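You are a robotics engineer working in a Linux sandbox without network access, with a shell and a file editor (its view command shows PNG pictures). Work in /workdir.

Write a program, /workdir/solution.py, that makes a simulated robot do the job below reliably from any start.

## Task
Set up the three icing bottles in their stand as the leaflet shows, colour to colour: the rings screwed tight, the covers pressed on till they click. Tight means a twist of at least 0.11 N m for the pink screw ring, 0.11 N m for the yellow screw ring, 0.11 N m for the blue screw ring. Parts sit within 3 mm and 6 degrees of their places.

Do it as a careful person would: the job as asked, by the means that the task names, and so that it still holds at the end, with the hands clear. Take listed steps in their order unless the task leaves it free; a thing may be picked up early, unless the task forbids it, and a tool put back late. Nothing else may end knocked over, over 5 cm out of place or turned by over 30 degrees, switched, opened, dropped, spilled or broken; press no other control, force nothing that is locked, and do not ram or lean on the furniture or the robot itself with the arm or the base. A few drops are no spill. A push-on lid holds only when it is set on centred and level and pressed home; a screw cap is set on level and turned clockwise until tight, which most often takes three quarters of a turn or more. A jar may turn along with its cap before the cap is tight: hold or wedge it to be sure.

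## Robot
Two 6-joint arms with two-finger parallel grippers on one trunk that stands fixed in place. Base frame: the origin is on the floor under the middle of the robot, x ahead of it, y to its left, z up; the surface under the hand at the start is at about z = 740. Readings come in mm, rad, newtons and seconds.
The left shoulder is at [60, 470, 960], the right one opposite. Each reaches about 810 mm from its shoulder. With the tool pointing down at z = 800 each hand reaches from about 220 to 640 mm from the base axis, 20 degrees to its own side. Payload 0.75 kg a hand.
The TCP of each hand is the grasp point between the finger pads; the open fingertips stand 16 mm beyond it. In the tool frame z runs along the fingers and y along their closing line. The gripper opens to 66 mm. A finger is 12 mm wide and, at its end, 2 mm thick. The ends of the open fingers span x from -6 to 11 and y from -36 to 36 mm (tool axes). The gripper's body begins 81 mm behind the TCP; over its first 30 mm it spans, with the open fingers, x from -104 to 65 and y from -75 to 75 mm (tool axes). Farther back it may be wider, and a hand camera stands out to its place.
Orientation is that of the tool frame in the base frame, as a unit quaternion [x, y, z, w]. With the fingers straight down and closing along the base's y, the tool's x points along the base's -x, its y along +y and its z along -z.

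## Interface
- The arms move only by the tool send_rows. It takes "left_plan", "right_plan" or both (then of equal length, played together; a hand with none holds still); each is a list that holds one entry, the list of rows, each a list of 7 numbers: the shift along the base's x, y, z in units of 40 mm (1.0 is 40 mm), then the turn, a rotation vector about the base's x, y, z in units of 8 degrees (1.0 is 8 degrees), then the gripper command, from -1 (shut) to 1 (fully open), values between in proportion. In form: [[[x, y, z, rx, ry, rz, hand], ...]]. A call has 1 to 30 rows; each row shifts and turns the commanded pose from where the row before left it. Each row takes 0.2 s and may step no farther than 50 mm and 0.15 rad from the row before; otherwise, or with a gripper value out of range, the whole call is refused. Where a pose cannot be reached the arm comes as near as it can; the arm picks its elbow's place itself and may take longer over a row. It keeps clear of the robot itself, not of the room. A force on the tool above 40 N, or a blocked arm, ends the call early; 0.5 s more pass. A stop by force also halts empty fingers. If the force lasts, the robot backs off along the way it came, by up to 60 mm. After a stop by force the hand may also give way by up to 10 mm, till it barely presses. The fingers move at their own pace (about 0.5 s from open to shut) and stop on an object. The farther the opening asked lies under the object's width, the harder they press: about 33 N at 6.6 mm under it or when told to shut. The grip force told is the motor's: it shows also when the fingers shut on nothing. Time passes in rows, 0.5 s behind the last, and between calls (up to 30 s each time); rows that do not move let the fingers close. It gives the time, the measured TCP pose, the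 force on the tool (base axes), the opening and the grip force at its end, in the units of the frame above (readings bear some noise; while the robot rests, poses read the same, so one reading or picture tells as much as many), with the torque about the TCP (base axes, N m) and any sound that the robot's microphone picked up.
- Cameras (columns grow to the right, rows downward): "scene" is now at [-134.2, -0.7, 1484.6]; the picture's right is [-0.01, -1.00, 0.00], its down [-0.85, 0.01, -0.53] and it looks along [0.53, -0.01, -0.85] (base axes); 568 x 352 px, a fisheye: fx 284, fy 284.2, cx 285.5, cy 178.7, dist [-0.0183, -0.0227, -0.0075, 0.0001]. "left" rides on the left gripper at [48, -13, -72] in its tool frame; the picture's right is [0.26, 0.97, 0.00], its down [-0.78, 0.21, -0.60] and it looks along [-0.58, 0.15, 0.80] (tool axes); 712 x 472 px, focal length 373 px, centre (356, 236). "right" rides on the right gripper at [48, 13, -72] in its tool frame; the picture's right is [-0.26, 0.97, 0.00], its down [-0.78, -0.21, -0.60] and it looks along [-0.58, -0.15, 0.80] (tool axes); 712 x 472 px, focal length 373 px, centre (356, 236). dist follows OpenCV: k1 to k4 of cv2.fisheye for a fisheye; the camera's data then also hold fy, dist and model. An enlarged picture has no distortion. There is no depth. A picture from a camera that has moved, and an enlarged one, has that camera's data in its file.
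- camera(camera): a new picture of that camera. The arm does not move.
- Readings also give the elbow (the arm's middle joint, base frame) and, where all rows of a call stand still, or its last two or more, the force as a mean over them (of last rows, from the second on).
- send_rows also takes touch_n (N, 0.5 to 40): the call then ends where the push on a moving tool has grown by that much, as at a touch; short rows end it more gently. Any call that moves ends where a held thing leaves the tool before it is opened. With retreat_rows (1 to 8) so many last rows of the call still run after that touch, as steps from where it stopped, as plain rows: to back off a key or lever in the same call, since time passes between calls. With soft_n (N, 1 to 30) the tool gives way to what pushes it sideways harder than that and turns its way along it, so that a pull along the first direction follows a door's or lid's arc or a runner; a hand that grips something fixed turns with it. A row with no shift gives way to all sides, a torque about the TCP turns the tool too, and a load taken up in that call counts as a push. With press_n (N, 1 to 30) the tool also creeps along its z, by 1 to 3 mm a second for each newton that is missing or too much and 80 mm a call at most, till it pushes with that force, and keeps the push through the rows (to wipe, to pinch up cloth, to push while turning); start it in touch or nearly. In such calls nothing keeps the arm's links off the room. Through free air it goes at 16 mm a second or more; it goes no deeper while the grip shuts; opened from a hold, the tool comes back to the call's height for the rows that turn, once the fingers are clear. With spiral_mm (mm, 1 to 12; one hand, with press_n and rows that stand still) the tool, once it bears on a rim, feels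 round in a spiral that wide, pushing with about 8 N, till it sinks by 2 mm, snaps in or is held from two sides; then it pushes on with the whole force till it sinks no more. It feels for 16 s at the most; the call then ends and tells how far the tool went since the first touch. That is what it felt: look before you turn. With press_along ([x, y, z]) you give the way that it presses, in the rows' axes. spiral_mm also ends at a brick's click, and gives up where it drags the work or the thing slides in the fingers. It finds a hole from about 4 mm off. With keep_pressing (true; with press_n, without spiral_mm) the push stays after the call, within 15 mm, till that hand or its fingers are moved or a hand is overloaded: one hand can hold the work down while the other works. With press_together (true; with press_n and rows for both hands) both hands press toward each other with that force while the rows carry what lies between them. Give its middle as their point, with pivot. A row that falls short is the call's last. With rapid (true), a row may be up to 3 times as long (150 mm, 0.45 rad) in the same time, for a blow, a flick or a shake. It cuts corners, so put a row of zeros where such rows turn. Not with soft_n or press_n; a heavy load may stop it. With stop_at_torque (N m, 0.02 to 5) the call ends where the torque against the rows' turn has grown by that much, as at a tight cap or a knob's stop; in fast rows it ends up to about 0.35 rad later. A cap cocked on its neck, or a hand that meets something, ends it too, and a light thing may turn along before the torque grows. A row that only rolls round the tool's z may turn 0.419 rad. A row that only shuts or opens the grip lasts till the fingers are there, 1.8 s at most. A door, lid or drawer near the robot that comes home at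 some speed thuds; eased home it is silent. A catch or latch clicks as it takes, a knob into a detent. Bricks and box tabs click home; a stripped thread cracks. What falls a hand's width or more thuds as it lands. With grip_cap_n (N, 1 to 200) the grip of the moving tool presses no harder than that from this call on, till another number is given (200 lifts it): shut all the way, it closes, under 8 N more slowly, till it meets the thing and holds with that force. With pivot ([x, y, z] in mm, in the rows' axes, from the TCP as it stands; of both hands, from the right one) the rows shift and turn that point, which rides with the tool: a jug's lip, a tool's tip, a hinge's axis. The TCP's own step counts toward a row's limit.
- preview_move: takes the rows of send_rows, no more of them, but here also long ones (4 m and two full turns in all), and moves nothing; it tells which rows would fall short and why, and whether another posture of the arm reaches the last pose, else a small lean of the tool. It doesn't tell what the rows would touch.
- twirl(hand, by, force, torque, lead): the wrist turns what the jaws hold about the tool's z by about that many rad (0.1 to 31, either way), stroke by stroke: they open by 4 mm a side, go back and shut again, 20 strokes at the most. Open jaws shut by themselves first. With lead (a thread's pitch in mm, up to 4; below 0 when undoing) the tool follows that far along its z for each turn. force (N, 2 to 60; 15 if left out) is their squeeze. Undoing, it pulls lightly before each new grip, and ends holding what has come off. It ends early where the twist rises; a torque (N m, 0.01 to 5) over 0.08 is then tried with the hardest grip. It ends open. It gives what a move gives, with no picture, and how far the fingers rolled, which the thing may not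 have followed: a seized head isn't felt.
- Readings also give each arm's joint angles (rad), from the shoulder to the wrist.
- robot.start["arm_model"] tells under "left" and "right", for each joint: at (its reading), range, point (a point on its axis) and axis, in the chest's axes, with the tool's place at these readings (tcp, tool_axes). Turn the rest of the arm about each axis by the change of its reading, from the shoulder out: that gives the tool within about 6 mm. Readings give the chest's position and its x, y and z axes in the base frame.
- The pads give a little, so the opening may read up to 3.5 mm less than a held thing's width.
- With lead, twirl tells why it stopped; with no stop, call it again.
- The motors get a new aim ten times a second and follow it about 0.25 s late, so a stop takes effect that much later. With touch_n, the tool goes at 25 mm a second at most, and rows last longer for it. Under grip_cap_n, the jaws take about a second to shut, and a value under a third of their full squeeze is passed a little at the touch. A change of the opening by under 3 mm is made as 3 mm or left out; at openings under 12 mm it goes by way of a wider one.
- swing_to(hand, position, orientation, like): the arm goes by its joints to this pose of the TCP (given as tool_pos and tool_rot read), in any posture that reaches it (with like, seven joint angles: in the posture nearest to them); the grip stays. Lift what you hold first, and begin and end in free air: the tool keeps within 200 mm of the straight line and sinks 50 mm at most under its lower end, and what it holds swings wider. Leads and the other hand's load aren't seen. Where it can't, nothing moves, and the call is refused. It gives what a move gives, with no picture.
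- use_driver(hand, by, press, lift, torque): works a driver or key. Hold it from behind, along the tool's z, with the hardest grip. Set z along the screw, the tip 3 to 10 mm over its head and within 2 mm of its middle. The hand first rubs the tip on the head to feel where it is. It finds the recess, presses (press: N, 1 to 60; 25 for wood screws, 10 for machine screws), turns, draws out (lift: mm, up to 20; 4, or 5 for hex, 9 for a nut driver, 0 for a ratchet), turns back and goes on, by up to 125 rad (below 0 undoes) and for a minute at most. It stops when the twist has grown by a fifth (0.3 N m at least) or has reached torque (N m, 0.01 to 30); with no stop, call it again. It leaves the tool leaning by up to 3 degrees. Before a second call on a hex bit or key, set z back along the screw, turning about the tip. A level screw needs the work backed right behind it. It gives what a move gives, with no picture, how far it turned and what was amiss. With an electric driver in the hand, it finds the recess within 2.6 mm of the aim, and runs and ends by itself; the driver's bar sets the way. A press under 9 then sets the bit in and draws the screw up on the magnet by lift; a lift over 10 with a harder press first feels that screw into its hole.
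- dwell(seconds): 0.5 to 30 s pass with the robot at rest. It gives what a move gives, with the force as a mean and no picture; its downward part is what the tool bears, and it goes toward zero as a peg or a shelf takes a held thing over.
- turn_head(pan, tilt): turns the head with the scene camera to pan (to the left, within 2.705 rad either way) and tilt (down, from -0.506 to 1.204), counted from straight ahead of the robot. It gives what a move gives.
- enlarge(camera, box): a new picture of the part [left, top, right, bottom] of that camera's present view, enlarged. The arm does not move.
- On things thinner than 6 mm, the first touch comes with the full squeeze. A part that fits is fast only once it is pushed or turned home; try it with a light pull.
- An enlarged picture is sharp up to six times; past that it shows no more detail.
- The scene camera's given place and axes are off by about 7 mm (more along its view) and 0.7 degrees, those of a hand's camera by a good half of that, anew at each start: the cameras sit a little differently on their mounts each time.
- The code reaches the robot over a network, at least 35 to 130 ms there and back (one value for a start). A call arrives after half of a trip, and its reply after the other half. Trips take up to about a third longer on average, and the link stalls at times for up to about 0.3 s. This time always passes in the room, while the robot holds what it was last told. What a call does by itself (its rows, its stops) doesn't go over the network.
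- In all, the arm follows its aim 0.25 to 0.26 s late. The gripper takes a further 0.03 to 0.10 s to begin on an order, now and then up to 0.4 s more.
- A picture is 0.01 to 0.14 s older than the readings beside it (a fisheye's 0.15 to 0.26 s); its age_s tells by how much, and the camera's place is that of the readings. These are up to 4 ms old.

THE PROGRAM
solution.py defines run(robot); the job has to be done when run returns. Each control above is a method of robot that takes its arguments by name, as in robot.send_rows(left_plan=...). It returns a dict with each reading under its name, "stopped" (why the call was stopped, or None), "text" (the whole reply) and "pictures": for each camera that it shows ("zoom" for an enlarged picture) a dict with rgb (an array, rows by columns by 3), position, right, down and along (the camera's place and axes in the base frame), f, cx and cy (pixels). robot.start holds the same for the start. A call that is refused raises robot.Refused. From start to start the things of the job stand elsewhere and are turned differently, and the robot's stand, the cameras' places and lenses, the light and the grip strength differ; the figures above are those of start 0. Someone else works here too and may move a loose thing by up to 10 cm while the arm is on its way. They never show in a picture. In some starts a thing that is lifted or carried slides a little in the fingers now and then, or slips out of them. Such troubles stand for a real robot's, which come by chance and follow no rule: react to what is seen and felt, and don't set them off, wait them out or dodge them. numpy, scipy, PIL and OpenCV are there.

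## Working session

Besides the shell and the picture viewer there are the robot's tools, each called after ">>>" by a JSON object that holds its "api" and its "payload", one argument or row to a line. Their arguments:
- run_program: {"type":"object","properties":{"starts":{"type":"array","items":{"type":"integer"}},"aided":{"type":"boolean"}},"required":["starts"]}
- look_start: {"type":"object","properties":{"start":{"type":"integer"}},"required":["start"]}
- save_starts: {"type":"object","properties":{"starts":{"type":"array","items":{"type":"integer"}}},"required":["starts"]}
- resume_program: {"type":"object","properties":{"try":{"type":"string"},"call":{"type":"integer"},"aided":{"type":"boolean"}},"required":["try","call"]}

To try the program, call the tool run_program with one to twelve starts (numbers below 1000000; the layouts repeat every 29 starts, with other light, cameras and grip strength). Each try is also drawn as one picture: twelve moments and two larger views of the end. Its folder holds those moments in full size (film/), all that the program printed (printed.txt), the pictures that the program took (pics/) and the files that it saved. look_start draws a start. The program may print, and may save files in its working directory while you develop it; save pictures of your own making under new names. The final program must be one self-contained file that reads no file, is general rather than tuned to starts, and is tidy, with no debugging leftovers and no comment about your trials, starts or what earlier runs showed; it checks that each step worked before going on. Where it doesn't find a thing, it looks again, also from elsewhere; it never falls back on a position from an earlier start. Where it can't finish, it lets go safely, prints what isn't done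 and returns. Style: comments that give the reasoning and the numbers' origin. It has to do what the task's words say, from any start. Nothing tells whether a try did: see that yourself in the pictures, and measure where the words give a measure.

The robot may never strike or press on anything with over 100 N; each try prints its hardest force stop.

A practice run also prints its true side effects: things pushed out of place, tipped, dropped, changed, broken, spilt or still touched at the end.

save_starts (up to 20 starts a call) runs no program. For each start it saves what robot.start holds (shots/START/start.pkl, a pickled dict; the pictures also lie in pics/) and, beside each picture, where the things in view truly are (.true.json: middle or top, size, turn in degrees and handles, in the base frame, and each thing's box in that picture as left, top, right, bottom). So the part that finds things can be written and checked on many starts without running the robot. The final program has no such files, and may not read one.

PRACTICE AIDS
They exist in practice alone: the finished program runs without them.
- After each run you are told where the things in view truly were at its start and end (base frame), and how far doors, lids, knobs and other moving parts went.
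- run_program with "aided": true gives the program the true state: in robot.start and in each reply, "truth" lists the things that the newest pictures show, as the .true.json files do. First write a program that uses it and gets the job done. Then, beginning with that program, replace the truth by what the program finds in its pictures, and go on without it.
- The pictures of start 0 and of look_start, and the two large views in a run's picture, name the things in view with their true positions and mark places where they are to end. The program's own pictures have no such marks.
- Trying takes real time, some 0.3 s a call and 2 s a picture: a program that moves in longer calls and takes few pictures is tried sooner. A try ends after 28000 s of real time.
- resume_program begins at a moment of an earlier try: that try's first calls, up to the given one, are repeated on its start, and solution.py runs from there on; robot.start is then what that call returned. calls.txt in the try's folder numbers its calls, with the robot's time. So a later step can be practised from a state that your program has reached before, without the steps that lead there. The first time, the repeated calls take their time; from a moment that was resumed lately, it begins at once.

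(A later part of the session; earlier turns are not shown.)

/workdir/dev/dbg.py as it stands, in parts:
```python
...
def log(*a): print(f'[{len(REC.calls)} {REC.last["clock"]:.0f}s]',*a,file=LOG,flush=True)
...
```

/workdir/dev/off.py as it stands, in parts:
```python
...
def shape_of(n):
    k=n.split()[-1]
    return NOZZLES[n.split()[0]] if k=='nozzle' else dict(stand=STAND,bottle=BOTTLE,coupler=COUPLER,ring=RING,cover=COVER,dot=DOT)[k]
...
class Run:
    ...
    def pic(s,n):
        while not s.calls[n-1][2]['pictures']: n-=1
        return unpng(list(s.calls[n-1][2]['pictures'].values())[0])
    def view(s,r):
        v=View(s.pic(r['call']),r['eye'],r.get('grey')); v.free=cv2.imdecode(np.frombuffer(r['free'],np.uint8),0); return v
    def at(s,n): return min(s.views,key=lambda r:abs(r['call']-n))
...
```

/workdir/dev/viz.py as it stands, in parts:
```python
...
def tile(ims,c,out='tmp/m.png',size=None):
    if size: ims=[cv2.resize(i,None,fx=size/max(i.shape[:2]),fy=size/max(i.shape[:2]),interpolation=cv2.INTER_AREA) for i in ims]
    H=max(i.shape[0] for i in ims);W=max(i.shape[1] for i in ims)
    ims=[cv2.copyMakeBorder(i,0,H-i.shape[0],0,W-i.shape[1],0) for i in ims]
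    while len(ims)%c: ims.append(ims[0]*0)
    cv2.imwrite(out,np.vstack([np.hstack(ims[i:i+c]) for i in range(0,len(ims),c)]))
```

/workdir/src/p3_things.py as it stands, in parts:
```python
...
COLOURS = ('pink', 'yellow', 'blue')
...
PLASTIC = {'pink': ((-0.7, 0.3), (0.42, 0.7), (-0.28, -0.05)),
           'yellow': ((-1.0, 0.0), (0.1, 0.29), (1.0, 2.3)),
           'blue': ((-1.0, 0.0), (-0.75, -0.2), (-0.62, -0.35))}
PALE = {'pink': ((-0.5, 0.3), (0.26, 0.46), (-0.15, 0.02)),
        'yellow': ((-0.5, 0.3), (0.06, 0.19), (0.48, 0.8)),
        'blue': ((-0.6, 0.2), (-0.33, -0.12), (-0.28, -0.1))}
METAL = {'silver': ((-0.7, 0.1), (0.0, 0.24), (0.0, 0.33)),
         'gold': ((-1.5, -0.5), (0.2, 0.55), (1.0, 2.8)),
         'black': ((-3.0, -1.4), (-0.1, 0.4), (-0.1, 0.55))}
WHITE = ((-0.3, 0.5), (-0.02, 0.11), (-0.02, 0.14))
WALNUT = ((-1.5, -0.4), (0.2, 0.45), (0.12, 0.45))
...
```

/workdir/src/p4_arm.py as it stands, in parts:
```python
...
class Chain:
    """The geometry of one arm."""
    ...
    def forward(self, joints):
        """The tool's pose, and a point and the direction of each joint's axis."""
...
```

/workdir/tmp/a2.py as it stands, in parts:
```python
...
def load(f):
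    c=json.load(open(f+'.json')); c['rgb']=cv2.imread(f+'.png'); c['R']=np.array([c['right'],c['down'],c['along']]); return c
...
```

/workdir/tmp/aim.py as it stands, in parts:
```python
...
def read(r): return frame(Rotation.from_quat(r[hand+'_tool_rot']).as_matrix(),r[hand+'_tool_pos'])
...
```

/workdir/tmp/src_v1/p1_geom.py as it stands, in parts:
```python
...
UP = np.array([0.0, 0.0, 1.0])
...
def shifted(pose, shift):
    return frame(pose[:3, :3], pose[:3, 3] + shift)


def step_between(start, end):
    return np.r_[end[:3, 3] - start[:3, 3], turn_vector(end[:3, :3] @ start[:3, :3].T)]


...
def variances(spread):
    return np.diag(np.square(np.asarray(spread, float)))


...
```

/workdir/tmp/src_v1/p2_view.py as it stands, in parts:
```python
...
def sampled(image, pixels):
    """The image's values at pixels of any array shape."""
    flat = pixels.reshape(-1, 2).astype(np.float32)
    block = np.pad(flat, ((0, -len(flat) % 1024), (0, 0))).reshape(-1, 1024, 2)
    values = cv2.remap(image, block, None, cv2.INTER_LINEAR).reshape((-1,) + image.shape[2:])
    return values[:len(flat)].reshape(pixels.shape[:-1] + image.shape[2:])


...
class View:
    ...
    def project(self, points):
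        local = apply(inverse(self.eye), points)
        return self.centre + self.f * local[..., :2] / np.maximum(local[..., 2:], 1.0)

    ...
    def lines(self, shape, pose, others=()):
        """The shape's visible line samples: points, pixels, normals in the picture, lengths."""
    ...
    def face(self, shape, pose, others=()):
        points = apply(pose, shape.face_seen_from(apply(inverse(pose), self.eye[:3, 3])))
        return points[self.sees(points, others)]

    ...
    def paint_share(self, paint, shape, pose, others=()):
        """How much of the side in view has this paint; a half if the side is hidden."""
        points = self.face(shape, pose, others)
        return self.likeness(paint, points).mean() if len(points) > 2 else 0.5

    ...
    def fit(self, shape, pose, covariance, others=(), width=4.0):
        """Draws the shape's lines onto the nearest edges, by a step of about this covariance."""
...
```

View /workdir/tmp/m.png

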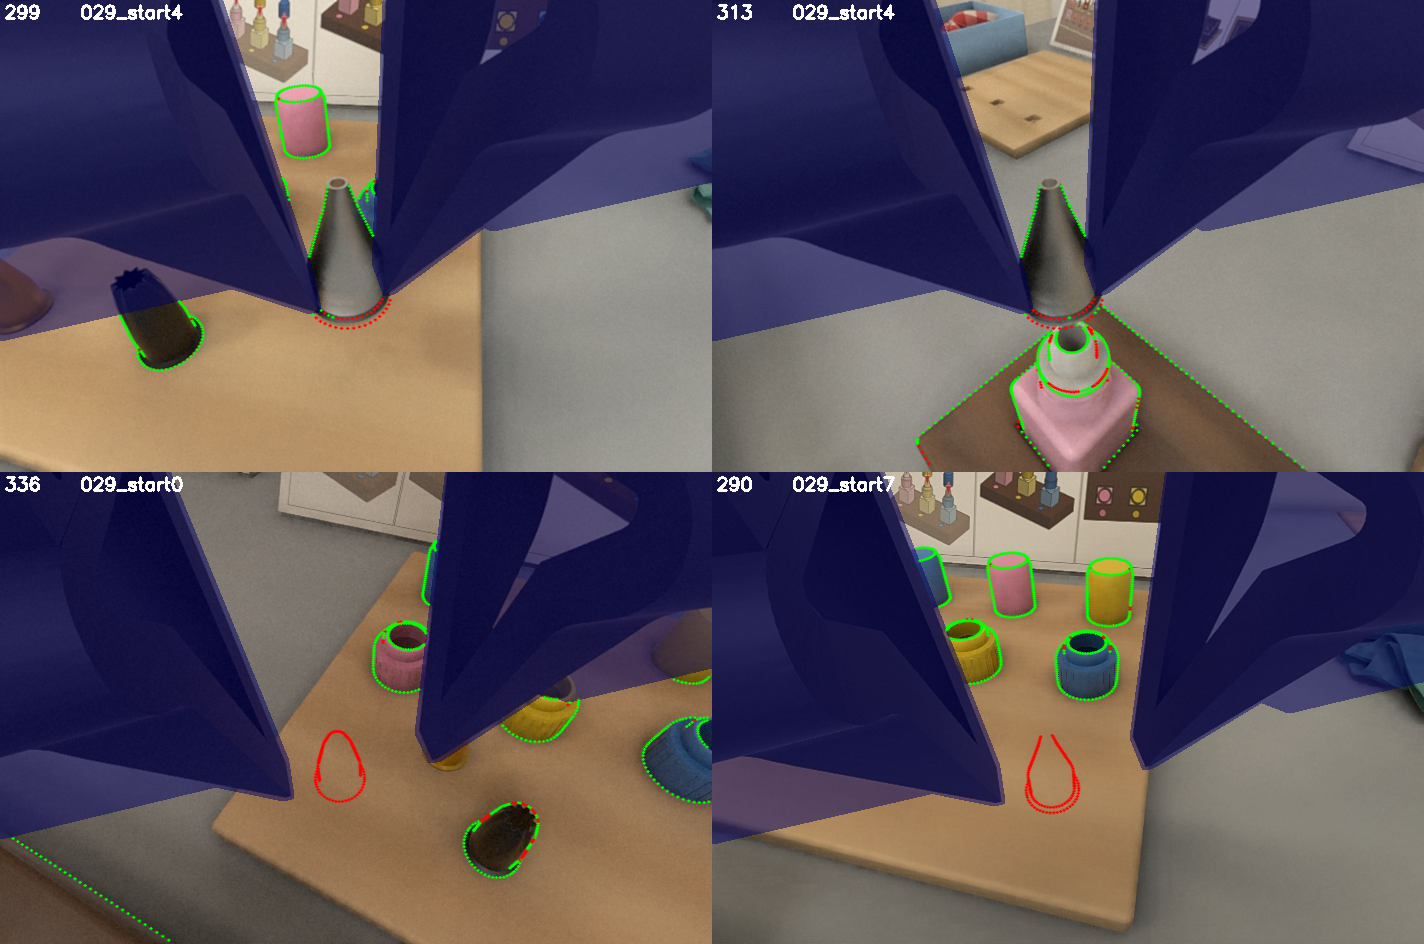

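```bash
cd /workdir && cat > tmp/d1.py <<'E'
exec(open('dev/off.py').read())
R=Run(sys.argv[1]); name=sys.argv[2]
W={'silver nozzle':METAL['silver'],'gold nozzle':METAL['gold'],'black nozzle':METAL['black'],'coupler':WHITE,'stand':WALNUT}
for c in COLOURS: W[c+' bottle']=PALE[c]; W[c+' ring']=W[c+' cover']=PLASTIC[c]
for n in sys.argv[3:]:
    r=R.at(int(n)); v=R.view(r)
    for k,(a,p) in enumerate(r['things']):
        if a!=name: continue
        sh=shape_of(a); others=[(shape_of(b),q) for j,(b,q) in enumerate(r['things']) if j!=k]
        if len(v.lines(sh,p,others)[0])<8: continue
        for dz in (0,1.5):
            f=v.fit(sh,shifted(p,UP*dz),variances([1.5,1.5,1.5,.05,.05,.05]),others,4)
            pts=v.face(sh,f.pose,others)
            logs=np.log((sampled(v.smooth,v.project(pts))+3)/(v.grey+3)); col=logs@np.array([[1/3]*3,[1,-1,0],[0,1,-1]]).T
            print(n,'sup %.2f len %.0f'%(f.support,f.length),step_between(p,f.pose)[:3],'paint %.2f'%v.paint_share(W[a],sh,f.pose,others))
        print(col.T)
E
python3 tmp/d1.py 029_start4 "silver nozzle" 287 299 313;  python3 tmp/d1.py 029_start4 "pink bottle" 313; python3 tmp/d1.py 029_start4 "coupler" 313; awk '/STEP pink ring/,/STEP yellow ring/' runs/029_start0/log.txt | grep -v -E "sight (blue|yellow|pink cover|stand|coupler|black|gold|pink bottle|silver)|TRUTH (blue|yellow|white|gold|black|bottle|nozzle|pink nozzle|pink ic|silver)" | cut -c1-190 | head -70
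```

```text
287 sup 0.79 len 158 [ 0.51  0.21 -0.27] paint 0.77
287 sup 0.79 len 158 [0.21 0.1  0.37] paint 0.77
[[-0.   -0.08 -0.14 -0.05 -0.11 -0.08 -0.03 -0.09 -0.1  -0.04 -0.05 -0.09 -0.02 -0.06 -0.06]
 [ 0.17  0.18  0.2   0.2   0.21  0.19  0.17  0.16  0.18  0.1   0.09  0.11  0.05  0.03  0.03]
 [ 0.03  0.04  0.1   0.06  0.09  0.09  0.02  0.03  0.05 -0.06 -0.08 -0.04 -0.13 -0.14 -0.13]]
299 sup 0.90 len 85 [ 1.74  0.6  -0.5 ] paint 0.09
299 sup 0.97 len 85 [ 1.51  0.5  -0.05] paint 0.09
[[-0.01 -0.01 -0.17 -0.18 -0.1  -0.15 -0.41 -0.13 -0.22 -0.65 -0.17 -0.3  -0.75 -0.22 -0.41]
 [ 0.02  0.   -0.01 -0.01 -0.02 -0.01 -0.03 -0.03  0.   -0.03 -0.02  0.04 -0.02  0.    0.05]
 [-0.16 -0.17 -0.18 -0.18 -0.17 -0.19 -0.18 -0.2  -0.17 -0.17 -0.17 -0.12 -0.14 -0.15 -0.09]]
313 sup 0.93 len 83 [ 0.45  0.87 -0.26] paint 0.19
313 sup 0.95 len 83 [ 0.42  0.84 -0.05] paint 0.19
[[-0.39 -0.29 -0.28 -1.01 -0.43 -0.24 -1.42 -0.52 -0.31 -1.27 -0.48 -0.4  -1.17 -0.37 -0.45]
 [-0.04 -0.01  0.05 -0.02 -0.    0.04 -0.04 -0.01  0.05  0.    0.01  0.05 -0.02  0.    0.05]
 [-0.22 -0.16 -0.07 -0.2  -0.14 -0.09 -0.18 -0.17 -0.09 -0.18 -0.16 -0.1  -0.16 -0.12 -0.09]]
313 sup 0.89 len 169 [-0.2  -0.2   1.53] paint 0.27
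313 sup 0.85 len 179 [-0.16 -0.22  1.6 ] paint 0.27
[[-0.26 -0.62  0.   -0.49  0.09  0.03 -0.36  0.23  0.15  0.08]
 [ 0.35  0.39  0.36  0.37  0.34  0.33  0.36  0.31  0.32  0.33]
 [-0.29 -0.2  -0.32 -0.2  -0.31 -0.28 -0.22 -0.32 -0.34 -0.3 ]]
313 sup 0.73 len 151 [ 0.12 -0.17  0.16] paint 0.20
313 sup 0.74 len 151 [ 0.08 -0.23  0.31] paint 0.20
[[ 0.3   0.26  0.15  0.3   0.21  0.17  0.33  0.23  0.19]
 [ 0.    0.   -0.01 -0.03 -0.02 -0.   -0.02 -0.02 -0.01]
 [-0.15 -0.15 -0.15 -0.16 -0.15 -0.12 -0.17 -0.16 -0.12]]
[422 690s] STEP pink ring screwed tight
[422 690s] CHECKPOINT 422 pink ring screwed tight
[423 692s]  move r 1 at [ 316.9 -134.4  913.7] err [-1.1 -1.5 -1.4] dq [ 0 -1  6  0  0 -1] sag [  1 -23 -10  -1   4   3] ? op 53.6 
[425 697s]  move r 14 at [ 526.1 -120.5  825.5] err [ 0.8 -0.6 -1.4] dq [ 0  3 -1 -5 -3  6] sag [  0 -26 -10   1   6   2]  op 53.6 
[426 697s]    sight pink ring  sup 0.86 len 233 chi 0.1 miss [-0.25  0.06  0.35] [0.09 0.   1.4 ] -> [ 548.06 -102.57  754.03]
[426 697s] look right [ 526.34 -120.76  825.53] off [ 0.47  0.34 -0.28 -1.41  0.12  4.46] play [-0.34  0.04  0.07 -0.79  0.09  0.19] mount [ 2.86 -0.15 -2.2 ] [-0.24  0.1   0.38]
[427 701s]  move r 10 at [ 544.8 -103.   791.9] err [-3.  -0.2 -2.4] dq [2 2 2 3 8 2] sag [  0 -28 -11   0  -3   2]  op 53.6 
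[434 710s]  home [-3.1 -0.2 15.6] -> [ 0.4 -0.3 -2.3] 7 calls
[435 710s]    sight pink ring  sup 0.84 len 228 chi 0.5 miss [-0.47 -0.11  0.19] [ 0.09 -0.09 -3.42] -> [ 547.84 -102.6   754.04]
[435 710s] look right [ 548.51 -103.25  774.2 ] off [ 0.46  0.33 -0.27 -1.41  0.11  4.45] play [-0.3  -0.06 -0.15 -0.83 -0.26 -0.18] mount [ 2.85 -0.14 -2.2 ] [-0.24  0.11  0.38]
[436 711s]  grip 0 -> 31.6 33.0 F [-2.0, -1.4, 1.9] at [ 548.32 -103.49  773.61]  
[437 714s]  move r 5 at [ 546.6 -104.8  781. ] err [-1.8 -1.3 -4.6] dq [ 0  7  1  0  3 -3] sag [ -1 -32  -6   0  -7  -2]  op 31.6 
[438 716s]  move r 4 at [ 547.6 -103.8  806.3] err [1.  1.  0.3] dq [ -1  -1   3   4 -11  -3] sag [ -1 -31  -9   0   3  -2]  op 31.6 
[439 716s]    sight pink ring HELD sup 0.90 len 169 chi 0.3 miss [-0.29 -0.13  0.29] [0.66 0.37 0.45] -> [ 5.16 -0.01 18.77]
[439 716s] look right [ 547.64 -103.69  806.37] off [ 0.46  0.33 -0.26 -1.4   0.11  4.45] play [-0.18 -0.05 -0.23 -0.42 -0.68 -0.07] mount [ 2.85 -0.14 -2.18] [-0.24  0.1   0.38]
[440 721s]  move r 15 at [329.9  44.7 927.4] err [-0.4 -1.   0.8] dq [ 1 -6  8 -4 -3  3] sag [ -1 -25 -17   4   7  -5]  op 31.5 
[441 721s]    sight pink ring HELD sup 0.96 len 169 chi 0.2 miss [-0.09 -0.    0.15] [0.35 0.11 0.33] -> [ 5.13  0.02 18.71]
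[441 721s] look right [329.52  44.68 926.97] off [ 0.46  0.33 -0.26 -1.4   0.11  4.46] play [ 0.19  0.39  0.32  0.81  0.18 -0.29] mount [ 2.86 -0.15 -2.18] [-0.24  0.1   0.38]
[442 724s]  move r 9 at [332.   45.7 887.7] err [1.3 0.3 3.1] dq [-2 -2 -6  0  4 -3] sag [ -1 -23 -11   4   2  -4]  op 31.5 
[448 732s]  home [ 1.4  0.4 21.1] -> [-0.2  0.3  0.9] 6 calls
[449 732s]    sight pink ring HELD sup 0.91 len 169 chi 0.1 miss [-0.02 -0.17  0.08] [-0.02 -0.15  0.16] -> [ 5.19 -0.   18.67]
[449 732s] look right [330.43  45.33 867.56] off [ 0.46  0.32 -0.25 -1.4   0.11  4.46] play [-0.01  0.04  0.2   0.03  0.9  -0.48] mount [ 2.85 -0.15 -2.18] [-0.24  0.1   0.38]
[449 732s] LINED pink ring (np.float64(45.99885871171364), 0) miss [-0.11 -0.62 11.92] at [330.55  45.2  848.19] seat [330.66  45.83 836.26] tilt 15 lean 0.2
[449 732s]    TRUTH pink screw ring [331.0, 45.0, 859.0] yaw 115.0 tilt 0 [847.0, 872.0] 
[450 737s]  feel 19.9 5 True moved [ -0.    0.6 -13.1] F [-0.1, 1.1, 2.6] 
[451 738s]  grip 36.6 -> 36.5 0.1 F [-1.7, -2.4, -0.7] at [329.89  46.38 854.56]  
[452 739s]  grip 47.6 -> 47.5 0.1 F [2.7, 4.3, 0.7] at [330.18  46.39 854.21]  
[453 743s]  move r 12 at [319.   23.6 908.8] err [ 1.8  2.1 -3.4] dq [ -1  -1  17  -1 -38   1] sag [  0 -22 -22   2  36   1] ? op 47.5 
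[454 743s] look right [318.8   23.54 908.65] off [ 0.46  0.32 -0.24 -1.4   0.11  4.47] play [0.04 0.16 0.27 0.73 0.88 0.34] mount [ 2.85 -0.15 -2.18] [-0.24  0.1   0.38]
[454 743s] INSPECT pink ring sup 0.80 len 214 off [-0.12  0.21 -0.72] lean 0.3
[454 743s]    TRUTH pink screw ring [331.0, 46.0, 847.0] yaw 114.0 tilt 0 [834.0, 859.0] 
[455 745s]  move r 1 at [318.5  22.8 913.6] err [-0.3 -0.8 -1.3] dq [ 0 -1  6 -2 -4  2] sag [  0 -22 -27   2  40   1] ? op 43.5 
[457 749s]  move r 8 at [315.7  18.1 924.9] err [-1.9 -2.7  2.9] dq [ -1   5 -19   5  35  -3] sag [  0 -27  -9  -2   4   2]  op 43.5 
[458 749s]    sight pink ring  sup 0.77 len 250 chi 0.1 miss [ 0.27 -0.07 -0.11] [-0.39 -0.19  0.06] -> [ 0.13 -0.05 79.99]
[458 749s] look right [315.56  18.17 924.54] off [ 0.46  0.32 -0.23 -1.39  0.09  4.46] play [ 0.18  0.4   0.27  0.62 -0.3  -0.14] mount [ 2.85 -0.15 -2.19] [-0.24  0.11  0.38]
[459 753s]  move r 13 at [330.8  44.3 868.6] err [ 0.3 -1.2  0.4] dq [ 0 -1  1 -5  4  7] sag [  0 -27 -10   0   0   1]  op 43.5 
[469 766s]  home [ 0.3 -1.3 18.4] -> [ 0.1 -0.6 -4.5] 10 calls
[470 766s]    sight pink ring  sup 0.78 len 213 chi 0.6 miss [-0.01  0.5  -0.65] [-0.17 -0.25 -0.74] -> [-0.18  0.29 79.53]
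[470 766s] look right [330.55  44.35 845.91] off [ 0.47  0.31 -0.23 -1.4   0.11  4.47] play [-0.11 -0.22  0.11 -0.46  1.93  0.9 ] mount [ 2.85 -0.15 -2.18] [-0.24  0.11  0.38]
[472 771s]  roll -2.03 got -2.02 False twist -0.00 at [330.2  44.6 845.5] lean 0.5 
[473 772s]  grip 0 -> 31.8 32.9 F [0.4, 0.2, -0.3] at [330.26  44.72 845.62]  
[474 779s]  roll 4.20 got 4.19 False twist 0.01 at [329.9  46.2 848.1] lean 0.8 
[476 781s]  grip 43.6 -> 43.8 0.1 F [3.7, 7.0, 0.1] at [329.56  45.67 845.47]  
[477 788s]  roll -4.18 got -4.18 False twist -0.02 at [329.6  45.7 846.6] lean 0.8 
[478 789s]  grip 0 -> 31.8 32.8 F [0.6, 1.3, -0.3] at [329.64  45.63 846.71]  
[479 796s]  roll 4.20 got 4.19 False twist 0.03 at [330.2  45.9 852.2] lean 0.8 
[481 798s]  grip 43.6 -> 43.8 0.1 F [5.2, 8.3, 0.2] at [329.76  45.25 850.04]  
[482 805s]  roll -4.19 got -4.18 False twist -0.04 at [329.8  45.3 850.8] lean 0.7 
[483 806s]  grip 0 -> 31.8 33.0 F [-0.3, 0.6, 1.1] at [329.94  45.4  851.04]  
[484 813s]  roll 4.20 got 4.19 False twist -0.00 at [330.3  46.3 857.2] lean 0.9 
[486 815s]  grip 43.6 -> 43.8 0.1 F [-3.6, -8.6, -2.6] at [330.59  46.45 858.83]  
[487 822s]  roll -4.19 got -4.19 False twist -0.05 at [330.4  46.6 860.6] lean 1.0 
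[488 823s]  grip 0 -> 31.8 33.7 F [-5.5, -10.1, 0.1] at [330.61  46.45 863.15]  
[489 830s]  roll 4.20 got 4.19 False twist 0.04 at [329.8  46.3 863.1] lean 1.1 
[491 832s]  grip 43.6 -> 43.6 0.1 F [0.2, 0.0, -0.7] at [329.76  46.5  865.1 ]  
[492 839s]  roll -4.19 got -4.19 False twist -0.00 at [330.1  47.  865.9] lean 1.3 
[493 840s]  grip 0 -> 23.1 33.0 F [3.4, 5.8, 3.7] at [330.82  47.   867.28]  
[493 840s] TROUBLE Trouble('the fingers have missed the pink ring') None 
[493 840s]    TRUTH pink screw ring [333.0, 47.0, 839.0] yaw -135.0 tilt 2 [826.0, 852.0] 
[495 842s]  grip 33.1 -> 33.1 0.0 F [3.7, 7.3, 1.4] at [331.1   47.65 867.55]  
[497 854s]  move r 28 at [ 320.2 -499.8  988.6] err [0.2 0.2 8.6] dq [  1 -27  -5   0   3   2] sag [-1  0 -4  0 -3 -4]  op 33.1 
[507 854s] missing []
[508 864s]  move r 23 at [314.3  20.  906.7] err [ -3.2  -1.1 -14.6] dq [ 4 23  6  1  1  6] sag [ -5 -23  -9   0  -4 -10]  op 44.1 
[509 864s]    sight pink ring  sup 0.78 len 217 chi 14.7 miss [ 0.3  -0.37 -6.05] [ 0.17 -0.3   0.24] -> [-0.81 -1.13 79.1 ]
[509 864s] look right [314.34  20.13 906.47] off [ 0.46  0.32 -0.24 -1.4   0.09  4.46] play [ 0.08  0.29  0.09  0.09 -0.53  0.05] mount [ 2.83 -0.15 -2.2 ] [-0.24  0.11  0.38]
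[510 868s]  move r 12 at [331.   41.9 865.7] err [ 2.  -1.5 -1.4] dq [ -2  -8  20  -6 -16 -10] sag [ -4 -15 -29   0  12  -5]  op 44.1 
[515 874s]  home [ 2.1 -1.6 16.6] -> [-0.7 -0.2  0.9] 5 calls
[516 874s]    sight pink ring  NONE
[516 874s]    sight pink ring  NONE
[516 874s]    sight pink ring  NONE
```

```bash
cd /workdir && cat > tmp/d2.py <<'E'
exec(open('dev/off.py').read())
ims=[]
for r in ['029_start0','029_start3','029_start4','029_start7']:
    R=Run(r); seen=set()
    for i,(n,k,c) in enumerate(R.calls):
        if n=='camera' and k['camera'] in('left','right') and k['camera'] not in seen:
            seen.add(k['camera']); p=R.pic(i+1); ims.append(p['rgb'][...,::-1]); print(r,k,np.median(p['rgb'][:100].reshape(-1,3),axis=0))
tile(ims,4,size=350)
E
python3 tmp/d2.py
cat > tmp/d3.py <<'E'
exec(open('dev/off.py').read())
import pickle
rows=[]
for r in sorted(glob.glob('runs/029*')):
    R=Run(r); D=pickle.load(open(r+'/data.pkl','rb'))
    for h in ('left','right'):
        ch=Chain(R.start,h)
        X=[d for d in D if d['hand']==h and d['known'] and not d['loaded']]
        for j in (0,1,2,3,4):
            A=[];y=[]
            for d in X:
                if d['runs'][j]<0.03: continue
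                T,P,Ax=ch.forward(d['q'])
                # torque proxies: unit weights at elbow, wrist, tcp
                def tq(p,upto): return 0 if j>=upto else -np.cross(Ax[j],p-P[j])[2]/1000
                g=np.array([tq(P[2],2),tq(P[4],4),tq(T[:3,3],6)])
                A.append(np.r_[g,d['ways'][j]]); y.append(d['lead'][j]*1000)
            A=np.array(A);y=np.array(y)
            if j==1:
                g=A[:,:3]@[.5,1,.3]
            elif j==2: g=A[:,:3]@[0,1,.3]
            else: g=A[:,2]
            w=A[:,3]
            M=np.c_[g,w,w*np.abs(g),np.ones(len(g))]
            c=np.linalg.lstsq(M,y,rcond=None)[0]
            print(r[-6:],h,j,len(y),'g %.2f..%.2f'%(g.min(),g.max()),'coef',c,'rms %.1f'%np.std(y-M@c),' const: %.1f'%np.std(y-np.c_[w,w*0+1]@np.linalg.lstsq(np.c_[w,w*0+1],y,rcond=None)[0]))
E
python3 tmp/d3.py
```

```text
029_start0 {'camera': 'left'} [95. 87. 81.]
029_start0 {'camera': 'right'} [110. 102.  89.]
029_start3 {'camera': 'left'} [98. 91. 83.]
029_start3 {'camera': 'right'} [145. 136. 125.]
029_start4 {'camera': 'left'} [104. 101.  92.]
029_start4 {'camera': 'right'} [128. 122.  95.]
029_start7 {'camera': 'left'} [99. 94. 81.]
029_start7 {'camera': 'right'} [117. 109.  84.]
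start0 left 0 24 g -0.00..-0.00 coef [0.   1.17 0.   0.97] rms 1.5  const: 1.5
start0 left 1 37 g 0.32..0.85 coef [-32.33  12.04   9.64  -1.62] rms 2.4  const: 5.3
start0 left 2 28 g 0.30..0.39 coef [-310.24 -115.62  319.27  114.28] rms 2.5  const: 3.3
start0 left 3 12 g -0.02..0.03 coef [ 88.36  -0.15 316.55   0.41] rms 1.5  const: 2.3
start0 left 4 35 g -0.00..0.06 coef [-3.16  3.27 26.75 -2.23] rms 3.3  const: 3.3
start0 right 0 37 g -0.00..-0.00 coef [ 0.    2.65  0.   -1.29] rms 2.6  const: 2.6
start0 right 1 67 g 0.31..0.91 coef [-44.52   6.92  18.52   7.95] rms 4.1  const: 9.8
start0 right 2 57 g 0.31..0.41 coef [ 103.4    61.83 -142.12  -46.69] rms 7.9  const: 8.0
start0 right 3 9 g -0.01..0.06 coef [-87.77   2.35  87.77   1.24] rms 2.8  const: 3.4
start0 right 4 76 g -0.01..0.12 coef [-48.03   4.4  -17.38  -0.74] rms 5.3  const: 5.5
start3 left 0 29 g -0.00..-0.00 coef [0.   2.27 0.   0.15] rms 2.5  const: 2.5
start3 left 1 42 g 0.32..0.85 coef [-33.48   9.38  17.04  -1.24] rms 2.8  const: 6.9
start3 left 2 32 g 0.30..0.40 coef [-51.19 -25.92  90.77  12.51] rms 4.2  const: 4.3
start3 left 3 15 g -0.01..0.06 coef [ 61.08   0.1  246.13   1.95] rms 2.1  const: 3.2
start3 left 4 37 g -0.00..0.05 coef [20.49  3.29 -5.87 -1.08] rms 3.6  const: 3.6
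start3 right 0 32 g 0.00..0.00 coef [ 0.    2.07  0.   -0.17] rms 1.9  const: 1.9
start3 right 1 61 g 0.32..0.91 coef [-30.48   4.6   22.84  -4.03] rms 2.8  const: 6.9
start3 right 2 47 g 0.31..0.41 coef [ 63.43  37.39 -72.65 -31.89] rms 6.0  const: 6.0
start3 right 3 4 g -0.01..0.02 coef [ 157.23    7.13 -157.23   -2.28] rms 2.3  const: 2.5
start3 right 4 64 g -0.00..0.10 coef [-94.12   3.91 -26.81   2.85] rms 4.6  const: 5.2
start4 left 0 26 g -0.00..-0.00 coef [ 0.    2.14  0.   -0.  ] rms 1.5  const: 1.5
start4 left 1 38 g 0.31..0.88 coef [-37.13   6.49  18.97   1.77] rms 3.0  const: 7.4
start4 left 2 29 g 0.31..0.39 coef [-374.57 -153.04  421.52  138.97] rms 4.6  const: 4.8
start4 left 3 12 g -0.03..0.03 coef [272.47   2.   369.37   0.47] rms 2.0  const: 2.3
start4 left 4 35 g -0.01..0.05 coef [-41.34   3.52  -9.34  -0.25] rms 3.9  const: 3.9
start4 right 0 17 g -0.00..-0.00 coef [ 0.    2.35  0.   -0.02] rms 1.8  const: 1.8
start4 right 1 19 g 0.31..0.85 coef [-21.61   7.03  12.58 -14.24] rms 5.7  const: 7.9
start4 right 2 17 g 0.31..0.41 coef [ 195.3   160.88 -409.43  -83.32] rms 3.9  const: 5.6
start4 right 3 3 g -0.01..0.02 coef [-136.69    0.06  136.69   -0.88] rms 0.0  const: 0.5
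start4 right 4 18 g -0.00..0.08 coef [-142.56    4.07 -108.56   -1.53] rms 5.1  const: 5.6
start7 left 0 25 g -0.00..-0.00 coef [ 0.    2.42  0.   -0.14] rms 2.0  const: 2.0
start7 left 1 37 g 0.31..0.85 coef [-38.29   9.88  16.01   1.25] rms 3.1  const: 7.0
start7 left 2 25 g 0.30..0.40 coef [-124.63  -43.06  132.53   41.85] rms 4.0  const: 4.1
start7 left 3 13 g -0.05..0.02 coef [62.22  1.65 97.7  -0.56] rms 1.3  const: 1.4
start7 left 4 38 g -0.00..0.07 coef [-47.04   3.33   8.34  -0.18] rms 4.2  const: 4.3
start7 right 0 8 g -0.00..-0.00 coef [ 0.    2.48  0.   -0.96] rms 1.4  const: 1.4
start7 right 1 8 g 0.31..0.80 coef [-24.17  -2.21  28.13  -8.14] rms 3.4  const: 9.2
start7 right 2 9 g 0.31..0.40 coef [ 231.09  151.75 -384.58  -94.57] rms 3.2  const: 4.8
start7 right 3 3 g -0.02..0.01 coef [ 182.26    6.11 -182.26    2.08] rms 0.0  const: 1.1
start7 right 4 7 g -0.00..0.08 coef [-49.27   2.59  49.27  -0.96] rms 5.0  const: 5.5
```

View /workdir/tmp/m.png

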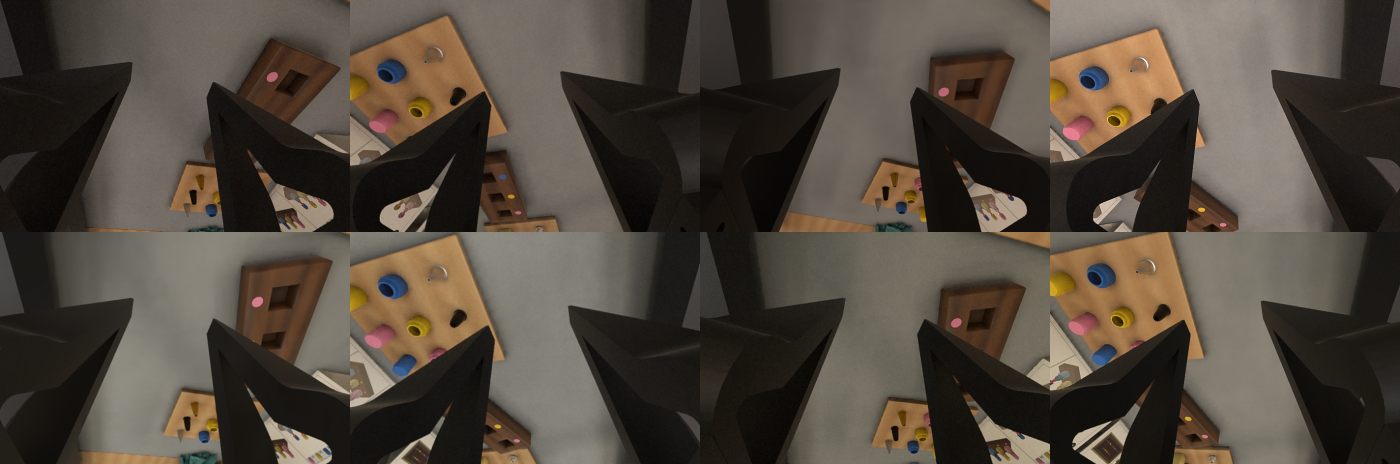

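```bash
cd /workdir && grep -m1 "TROUBLE" runs/029_start3/log.txt | cut -c1-600; grep -h -A4 " feel .* True" runs/029_start[03]/log.txt | grep -E " move .*\?" | cut -c1-150 | head -40
cat > tmp/d3.py <<'E'
exec(open('dev/off.py').read())
import pickle
Z={j:[] for j in range(6)}
for k,r in enumerate(sorted(glob.glob(sys.argv[1]))):
    R=Run(r); D=pickle.load(open(r+'/data.pkl','rb'))
    for h in ('left','right'):
        ch=Chain(R.start,h)
        for d in D:
            if not(d['hand']==h and d['known'] and not d['loaded']): continue
            T,P,Ax=ch.forward(d['q'])
            for j in range(6):
                if d['runs'][j]<0.03: continue
                def tq(p,upto): return 0 if j>=upto else -np.cross(Ax[j],p-P[j])[2]/1000
                Z[j].append(np.r_[tq(P[2],2),tq(P[4],4),tq(T[:3,3],6),d['ways'][j],d['lead'][j]*1000,2*k+(h=='right')])
for j in range(6):
    A=np.array(Z[j]); y=A[:,4]; w=A[:,3]
    for name,g in (('mix',A[:,:3]@[.5,1,.3]),('wrist',A[:,1]+(A[:,2] if j>2 else 0)),('mid',A[:,1]*.6+A[:,2]*.4),('tcp',A[:,2])):
        M=np.c_[g,w,w*np.abs(g)]
        wt=np.ones(len(y))
        for _ in range(5):
            c=np.linalg.lstsq(M*wt[:,None],y*wt,rcond=None)[0]; e=y-M@c; wt=1/np.sqrt(1+(e/4)**2)
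        print(j,name,len(y),'g %.2f..%.2f'%(g.min(),g.max()),c,'rms %.1f'%e.std(),'mad %.1f'%np.median(abs(e)),'per arm',np.array([np.median(e[A[:,5]==k]) for k in np.unique(A[:,5])]).round(0))
E
python3 tmp/d3.py 'runs/029*'
```

```text
[755 1331s] TROUBLE Trouble('the pink cover does not go into its place') stopped in row 9 (right hand): the force on the tool changed by as much as was asked; the commanded pose now lies on the row's line, as far along as the tool got 
[93 163s]  move l 7 at [496.2 112.  871.6] err [ 1.8 -0.3 -1.6] dq [-1  4  0 -4 -9  2] sag [  1 -31  -8  -3   8   4] ? op 50.2 
[149 252s]  move l 7 at [377.8  51.6 871.5] err [ 0.4  0.6 -1.9] dq [ -3  -4  14   4 -18  -6] sag [  4 -27 -12   0  10   9] ? op 50.2 
[179 301s]  move l 7 at [350.3 182.4 871.7] err [-0.1 -1.1 -1.3] dq [  2  -1   7   1 -16   3] sag [ -1 -24 -10  -1   5   1] ? op 50.2 
[207 347s]  move l 6 at [358.7 200.9 887.2] err [ 0.2  0.2 -0.4] dq [ -2  -4   7   2 -11  -2] sag [  0 -19 -12   1  11  -3] ? op 29.1 
[252 415s]  move l 7 at [362.9 121.9 886.7] err [ 2.8 -1.4 -1.1] dq [ -4  -2   8   4 -26  -4] sag [ -2 -18 -14  -1  27   7] ? op 29.1 
[282 465s]  move l 6 at [363.1  45.2 886.4] err [ 1.1 -0.8 -2. ] dq [ -1   2   4   0 -13  -1] sag [ -1 -25 -15   1  11  -1] ? op 28.9 
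[331 553s]  move r 10 at [316.8  16.3 909.1] err [ 0.1 -1.  -3. ] dq [  0   0  11  -2 -10  -1] sag [  0 -32  -2  -4  -1   1] ? op 32.7 
[392 642s]  move r 11 at [317.1 -57.2 910.6] err [ 0.6  0.7 -0.7] dq [-1  6 -7  1  4  0] sag [ -1 -26   4   0  -9  -2] ? op 32.6 
[421 690s]  move r 10 at [ 318.5 -132.7  909.7] err [ 1.1  0.4 -0.9] dq [-1  1  2 -1 -8  1] sag [  1 -23  -4  -1   4   3] ? op 32.6 
[453 743s]  move r 12 at [319.   23.6 908.8] err [ 1.8  2.1 -3.4] dq [ -1  -1  17  -1 -38   1] sag [  0 -22 -22   2  36   1] ? op 47.5 
[616 1020s]  move r 11 at [321.1 -51.7 909.6] err [ 1.9  2.3 -0.8] dq [ -1  -6  15   0 -36   1] sag [  0 -17 -17  -2  31   5] ? op 48.0 
[707 1195s]  move r 11 at [ 319.2 -134.2  909. ] err [-0.2 -1.1 -0.7] dq [ -1  -6  12   0 -12  -1] sag [ -1 -17 -14  -1  11  -3] ? op 47.7 
[785 1353s]  move r 9 at [316.8  19.1 917.2] err [ 0.6  0.7 -1.3] dq [ -1   0   7   2 -16  -1] sag [  0 -26 -10  -1   7   1] ? op 44.2 
[832 1426s]  move r 9 at [317.6 -60.1 917.3] err [ 1.3 -0.2 -1.2] dq [ -3  -1   7   1 -14  -5] sag [ -1 -22 -12   3   7   0] ? op 43.9 
[899 1525s]  move r 9 at [ 308.3 -120.2  917.9] err [2.3 3.7 0.7] dq [  0   2   6 -45 -28  48] sag [ -2 -20  -7  23  21 -36] ? op 43.5 
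[92 168s]  move l 10 at [501.6 130.9 869.5] err [ 0.5 -0.1 -3.7] dq [-1  9 -4  2  0 -3] sag [  1 -36   0   3  -3   4] ? op 50.2 
[144 251s]  move l 7 at [381.   42.4 870.5] err [ 1.9 -2.7 -2.5] dq [  0   2   7   2 -27  -1] sag [  0 -21 -18  -2  30   1] ? op 50.2 
[175 301s]  move l 7 at [354.  181.2 873.1] err [ 2.6 -0.7  0.2] dq [ -4  -2   2   2 -15  -4] sag [  3 -21  -6  -2   3   3] ? op 50.2 
[205 350s]  move l 7 at [360.5 195.5 886.2] err [ 2.2 -2.3 -1.3] dq [  1  -4  11  -1 -34   1] sag [ -1 -21  -8   1  22   0] ? op 29.1 
[248 418s]  move l 7 at [357.6 122.  883.8] err [-0.6 -0.1 -3.5] dq [ 1  5  4  1 -7 -1] sag [ -1 -23 -11   3   8  -5] ? op 29.1 
[294 489s]  move l 7 at [362.2  46.3 883.6] err [ 0.9  0.8 -4.3] dq [ -3   5   6   2 -10  -2] sag [  1 -25  -7   1   4  -1] ? op 29.1 
[351 588s]  move r 11 at [316.2  22.5 907.5] err [ 0.1  2.8 -4.2] dq [  2  -1  19   2 -38   3] sag [ -1 -33  -5  -2  20   1] ? op 32.5 
[379 636s]  move r 11 at [313.  -56.5 908.4] err [-1.   0.1 -2.3] dq [ 2  2  5 -1 -5  3] sag [ -1 -27  -5  -1   1   0] ? op 32.7 
[410 688s]  move r 11 at [ 313.5 -135.3  909.8] err [-0.2 -0.2 -0.8] dq [  2  -6  12  -4 -17   3] sag [ -2 -19  -9   1   9  -2] ? op 32.6 
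[446 745s]  move r 11 at [314.1  19.6 907.1] err [ 0.1 -0.7 -4.1] dq [ 1  6  2 -6 -2  1] sag [ -2 -30  -1   0  -3  -4] ? op 47.9 
[524 904s]  move r 11 at [315.4 -57.4 908.1] err [ 0.7 -1.2 -2.2] dq [-2  0  8 -1 -8  2] sag [ -1 -22 -16  -2  12  -4] ? op 47.6 
[617 1083s]  move r 11 at [ 315.6 -131.5  907.8] err [ 2.2  3.6 -2.1] dq [  2   3   2  -1 -25   6] sag [ -1 -28  -1   0  18  -5] ? op 47.3 
[700 1251s]  move r 9 at [325.7  44.4 895.2] err [-0.5  0.3 -3.2] dq [  3   2   9  -9 -14   7] sag [  0 -26 -11   0   9   0] ? op 28.8 
[724 1285s]  move r 9 at [327.6  45.8 895.4] err [ 0.3  0.9 -3.1] dq [-1  5  2  5 -9 -6] sag [ -3 -26 -14   1  14  -4] ? op 28.8 
[732 1298s]  move r 9 at [326.5  42.3 896.6] err [ 0.7 -0.7 -1.8] dq [ -3   4  -2   3   3 -10] sag [  0 -28  -9  -4   4   9] ? op 28.7 
[740 1310s]  move r 9 at [331.3  48.7 894.2] err [ 3.2  2.6 -4.2] dq [ -1   7   7  -5 -33   7] sag [  0 -32 -14  -5  36   7] ? op 28.7 
[748 1322s]  move r 9 at [325.1  41.3 894.6] err [-0.1 -0.8 -3.8] dq [-2  5  2  5 -1 -8] sag [  0 -34 -16  -5  36   9] ? op 28.7 
[784 1372s]  move r 9 at [313.1  17.7 916.5] err [ 0.1  1.3 -1.1] dq [ 2  2  1 -5 -9  9] sag [ -2 -27  -4   1   2  -1] ? op 43.7 
[832 1447s]  move r 9 at [312.1 -61.2 915.3] err [ 0.  -0.  -1.9] dq [  0   0   8   0 -12   3] sag [  1 -25 -10   1  11   3] ? op 43.5 
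[877 1519s]  move r 9 at [ 313.4 -136.   917.3] err [ 2.7  1.2 -0.6] dq [ -3  -2  13  -2 -38   0] sag [ -3 -22 -12  -8  30   7] ? op 44.2 
0 mix 198 g 0.00..0.00 [0.   2.17 0.  ] rms 2.2 mad 1.3 per arm [ 1. -1. -0. -0.  0.  1. -0. -0.]
0 wrist 198 g 0.00..0.00 [0.   2.17 0.  ] rms 2.2 mad 1.3 per arm [ 1. -1. -0. -0.  0.  1. -0. -0.]
0 mid 198 g -0.00..-0.00 [0.   2.17 0.  ] rms 2.2 mad 1.3 per arm [ 1. -1. -0. -0.  0.  1. -0. -0.]
0 tcp 198 g -0.00..-0.00 [0.   2.17 0.  ] rms 2.2 mad 1.3 per arm [ 1. -1. -0. -0.  0.  1. -0. -0.]
1 mix 309 g 0.31..0.91 [-35.08   8.12  17.51] rms 4.1 mad 2.0 per arm [-1.  1. -0. -1.  1. -6.  0.  0.]
1 wrist 309 g 0.25..0.59 [-53.56   2.5   38.01] rms 4.2 mad 2.0 per arm [-1.  1.  0. -1.  1. -7.  0.  1.]
1 mid 309 g 0.25..0.61 [-52.41   2.94  36.28] rms 4.1 mad 2.1 per arm [-1.  1.  0. -0.  1. -7.  0.  1.]
1 tcp 309 g 0.25..0.67 [-50.75   3.92  33.2 ] rms 4.1 mad 2.1 per arm [-1.  1.  0.  0.  0. -7.  0.  3.]
2 mix 244 g 0.30..0.41 [-17.08   3.78   9.91] rms 6.0 mad 3.1 per arm [ 0. -0. -0.  0.  1.  1.  0. -1.]
2 wrist 244 g 0.23..0.30 [-22.73   6.08   4.91] rms 6.0 mad 3.1 per arm [ 0. -0. -0.  0.  1.  1.  0. -1.]
2 mid 244 g 0.23..0.33 [-21.85   2.36  17.6 ] rms 6.0 mad 3.1 per arm [ 0. -0. -0.  0.  1.  1.  0. -1.]
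2 tcp 244 g 0.23..0.38 [-20.79   1.    21.39] rms 6.1 mad 3.1 per arm [ 1. -1. -0.  0.  1.  1. -0. -0.]
3 mix 71 g -0.02..0.02 [370.44   1.04 825.88] rms 2.5 mad 1.7 per arm [ 1.  0.  2.  1. -0. -1. -1.  1.]
3 wrist 71 g -0.05..0.06 [109.55   1.05 245.85] rms 2.5 mad 1.7 per arm [ 1.  0.  2.  1. -0. -1. -1.  1.]
3 mid 71 g -0.02..0.02 [274.73   1.04 615.65] rms 2.5 mad 1.7 per arm [ 1.  0.  2.  1. -0. -1. -1.  1.]
3 tcp 71 g -0.05..0.06 [108.87   1.05 245.02] rms 2.5 mad 1.7 per arm [ 1.  0.  2.  1. -0. -1. -1.  1.]
4 mix 310 g -0.00..0.03 [-133.86    4.01  -34.61] rms 4.7 mad 3.0 per arm [-1. -2.  0.  1.  1. -2.  0. -1.]
4 wrist 310 g -0.01..0.12 [-40.16   4.01 -10.38] rms 4.7 mad 3.0 per arm [-1. -2.  0.  1.  1. -2.  0. -1.]
4 mid 310 g -0.00..0.05 [-100.39    4.01  -25.96] rms 4.7 mad 3.0 per arm [-1. -2.  0.  1.  1. -2.  0. -1.]
4 tcp 310 g -0.01..0.12 [-40.16   4.01 -10.38] rms 4.7 mad 3.0 per arm [-1. -2.  0.  1.  1. -2.  0. -1.]
5 mix 138 g -0.00..0.00 [ 86206.81      1.93 394900.23] rms 4.2 mad 2.3 per arm [ 2. -2. -1. -1.  0.  1. -0. -1.]
5 wrist 138 g -0.00..0.00 [ 25862.04      1.93 118470.07] rms 4.2 mad 2.3 per arm [ 2. -2. -1. -1.  0.  1. -0. -1.]
5 mid 138 g -0.00..0.00 [ 64655.11      1.93 296175.17] rms 4.2 mad 2.3 per arm [ 2. -2. -1. -1.  0.  1. -0. -1.]
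5 tcp 138 g -0.00..0.00 [ 25862.04      1.93 118470.07] rms 4.2 mad 2.3 per arm [ 2. -2. -1. -1.  0.  1. -0. -1.]
```

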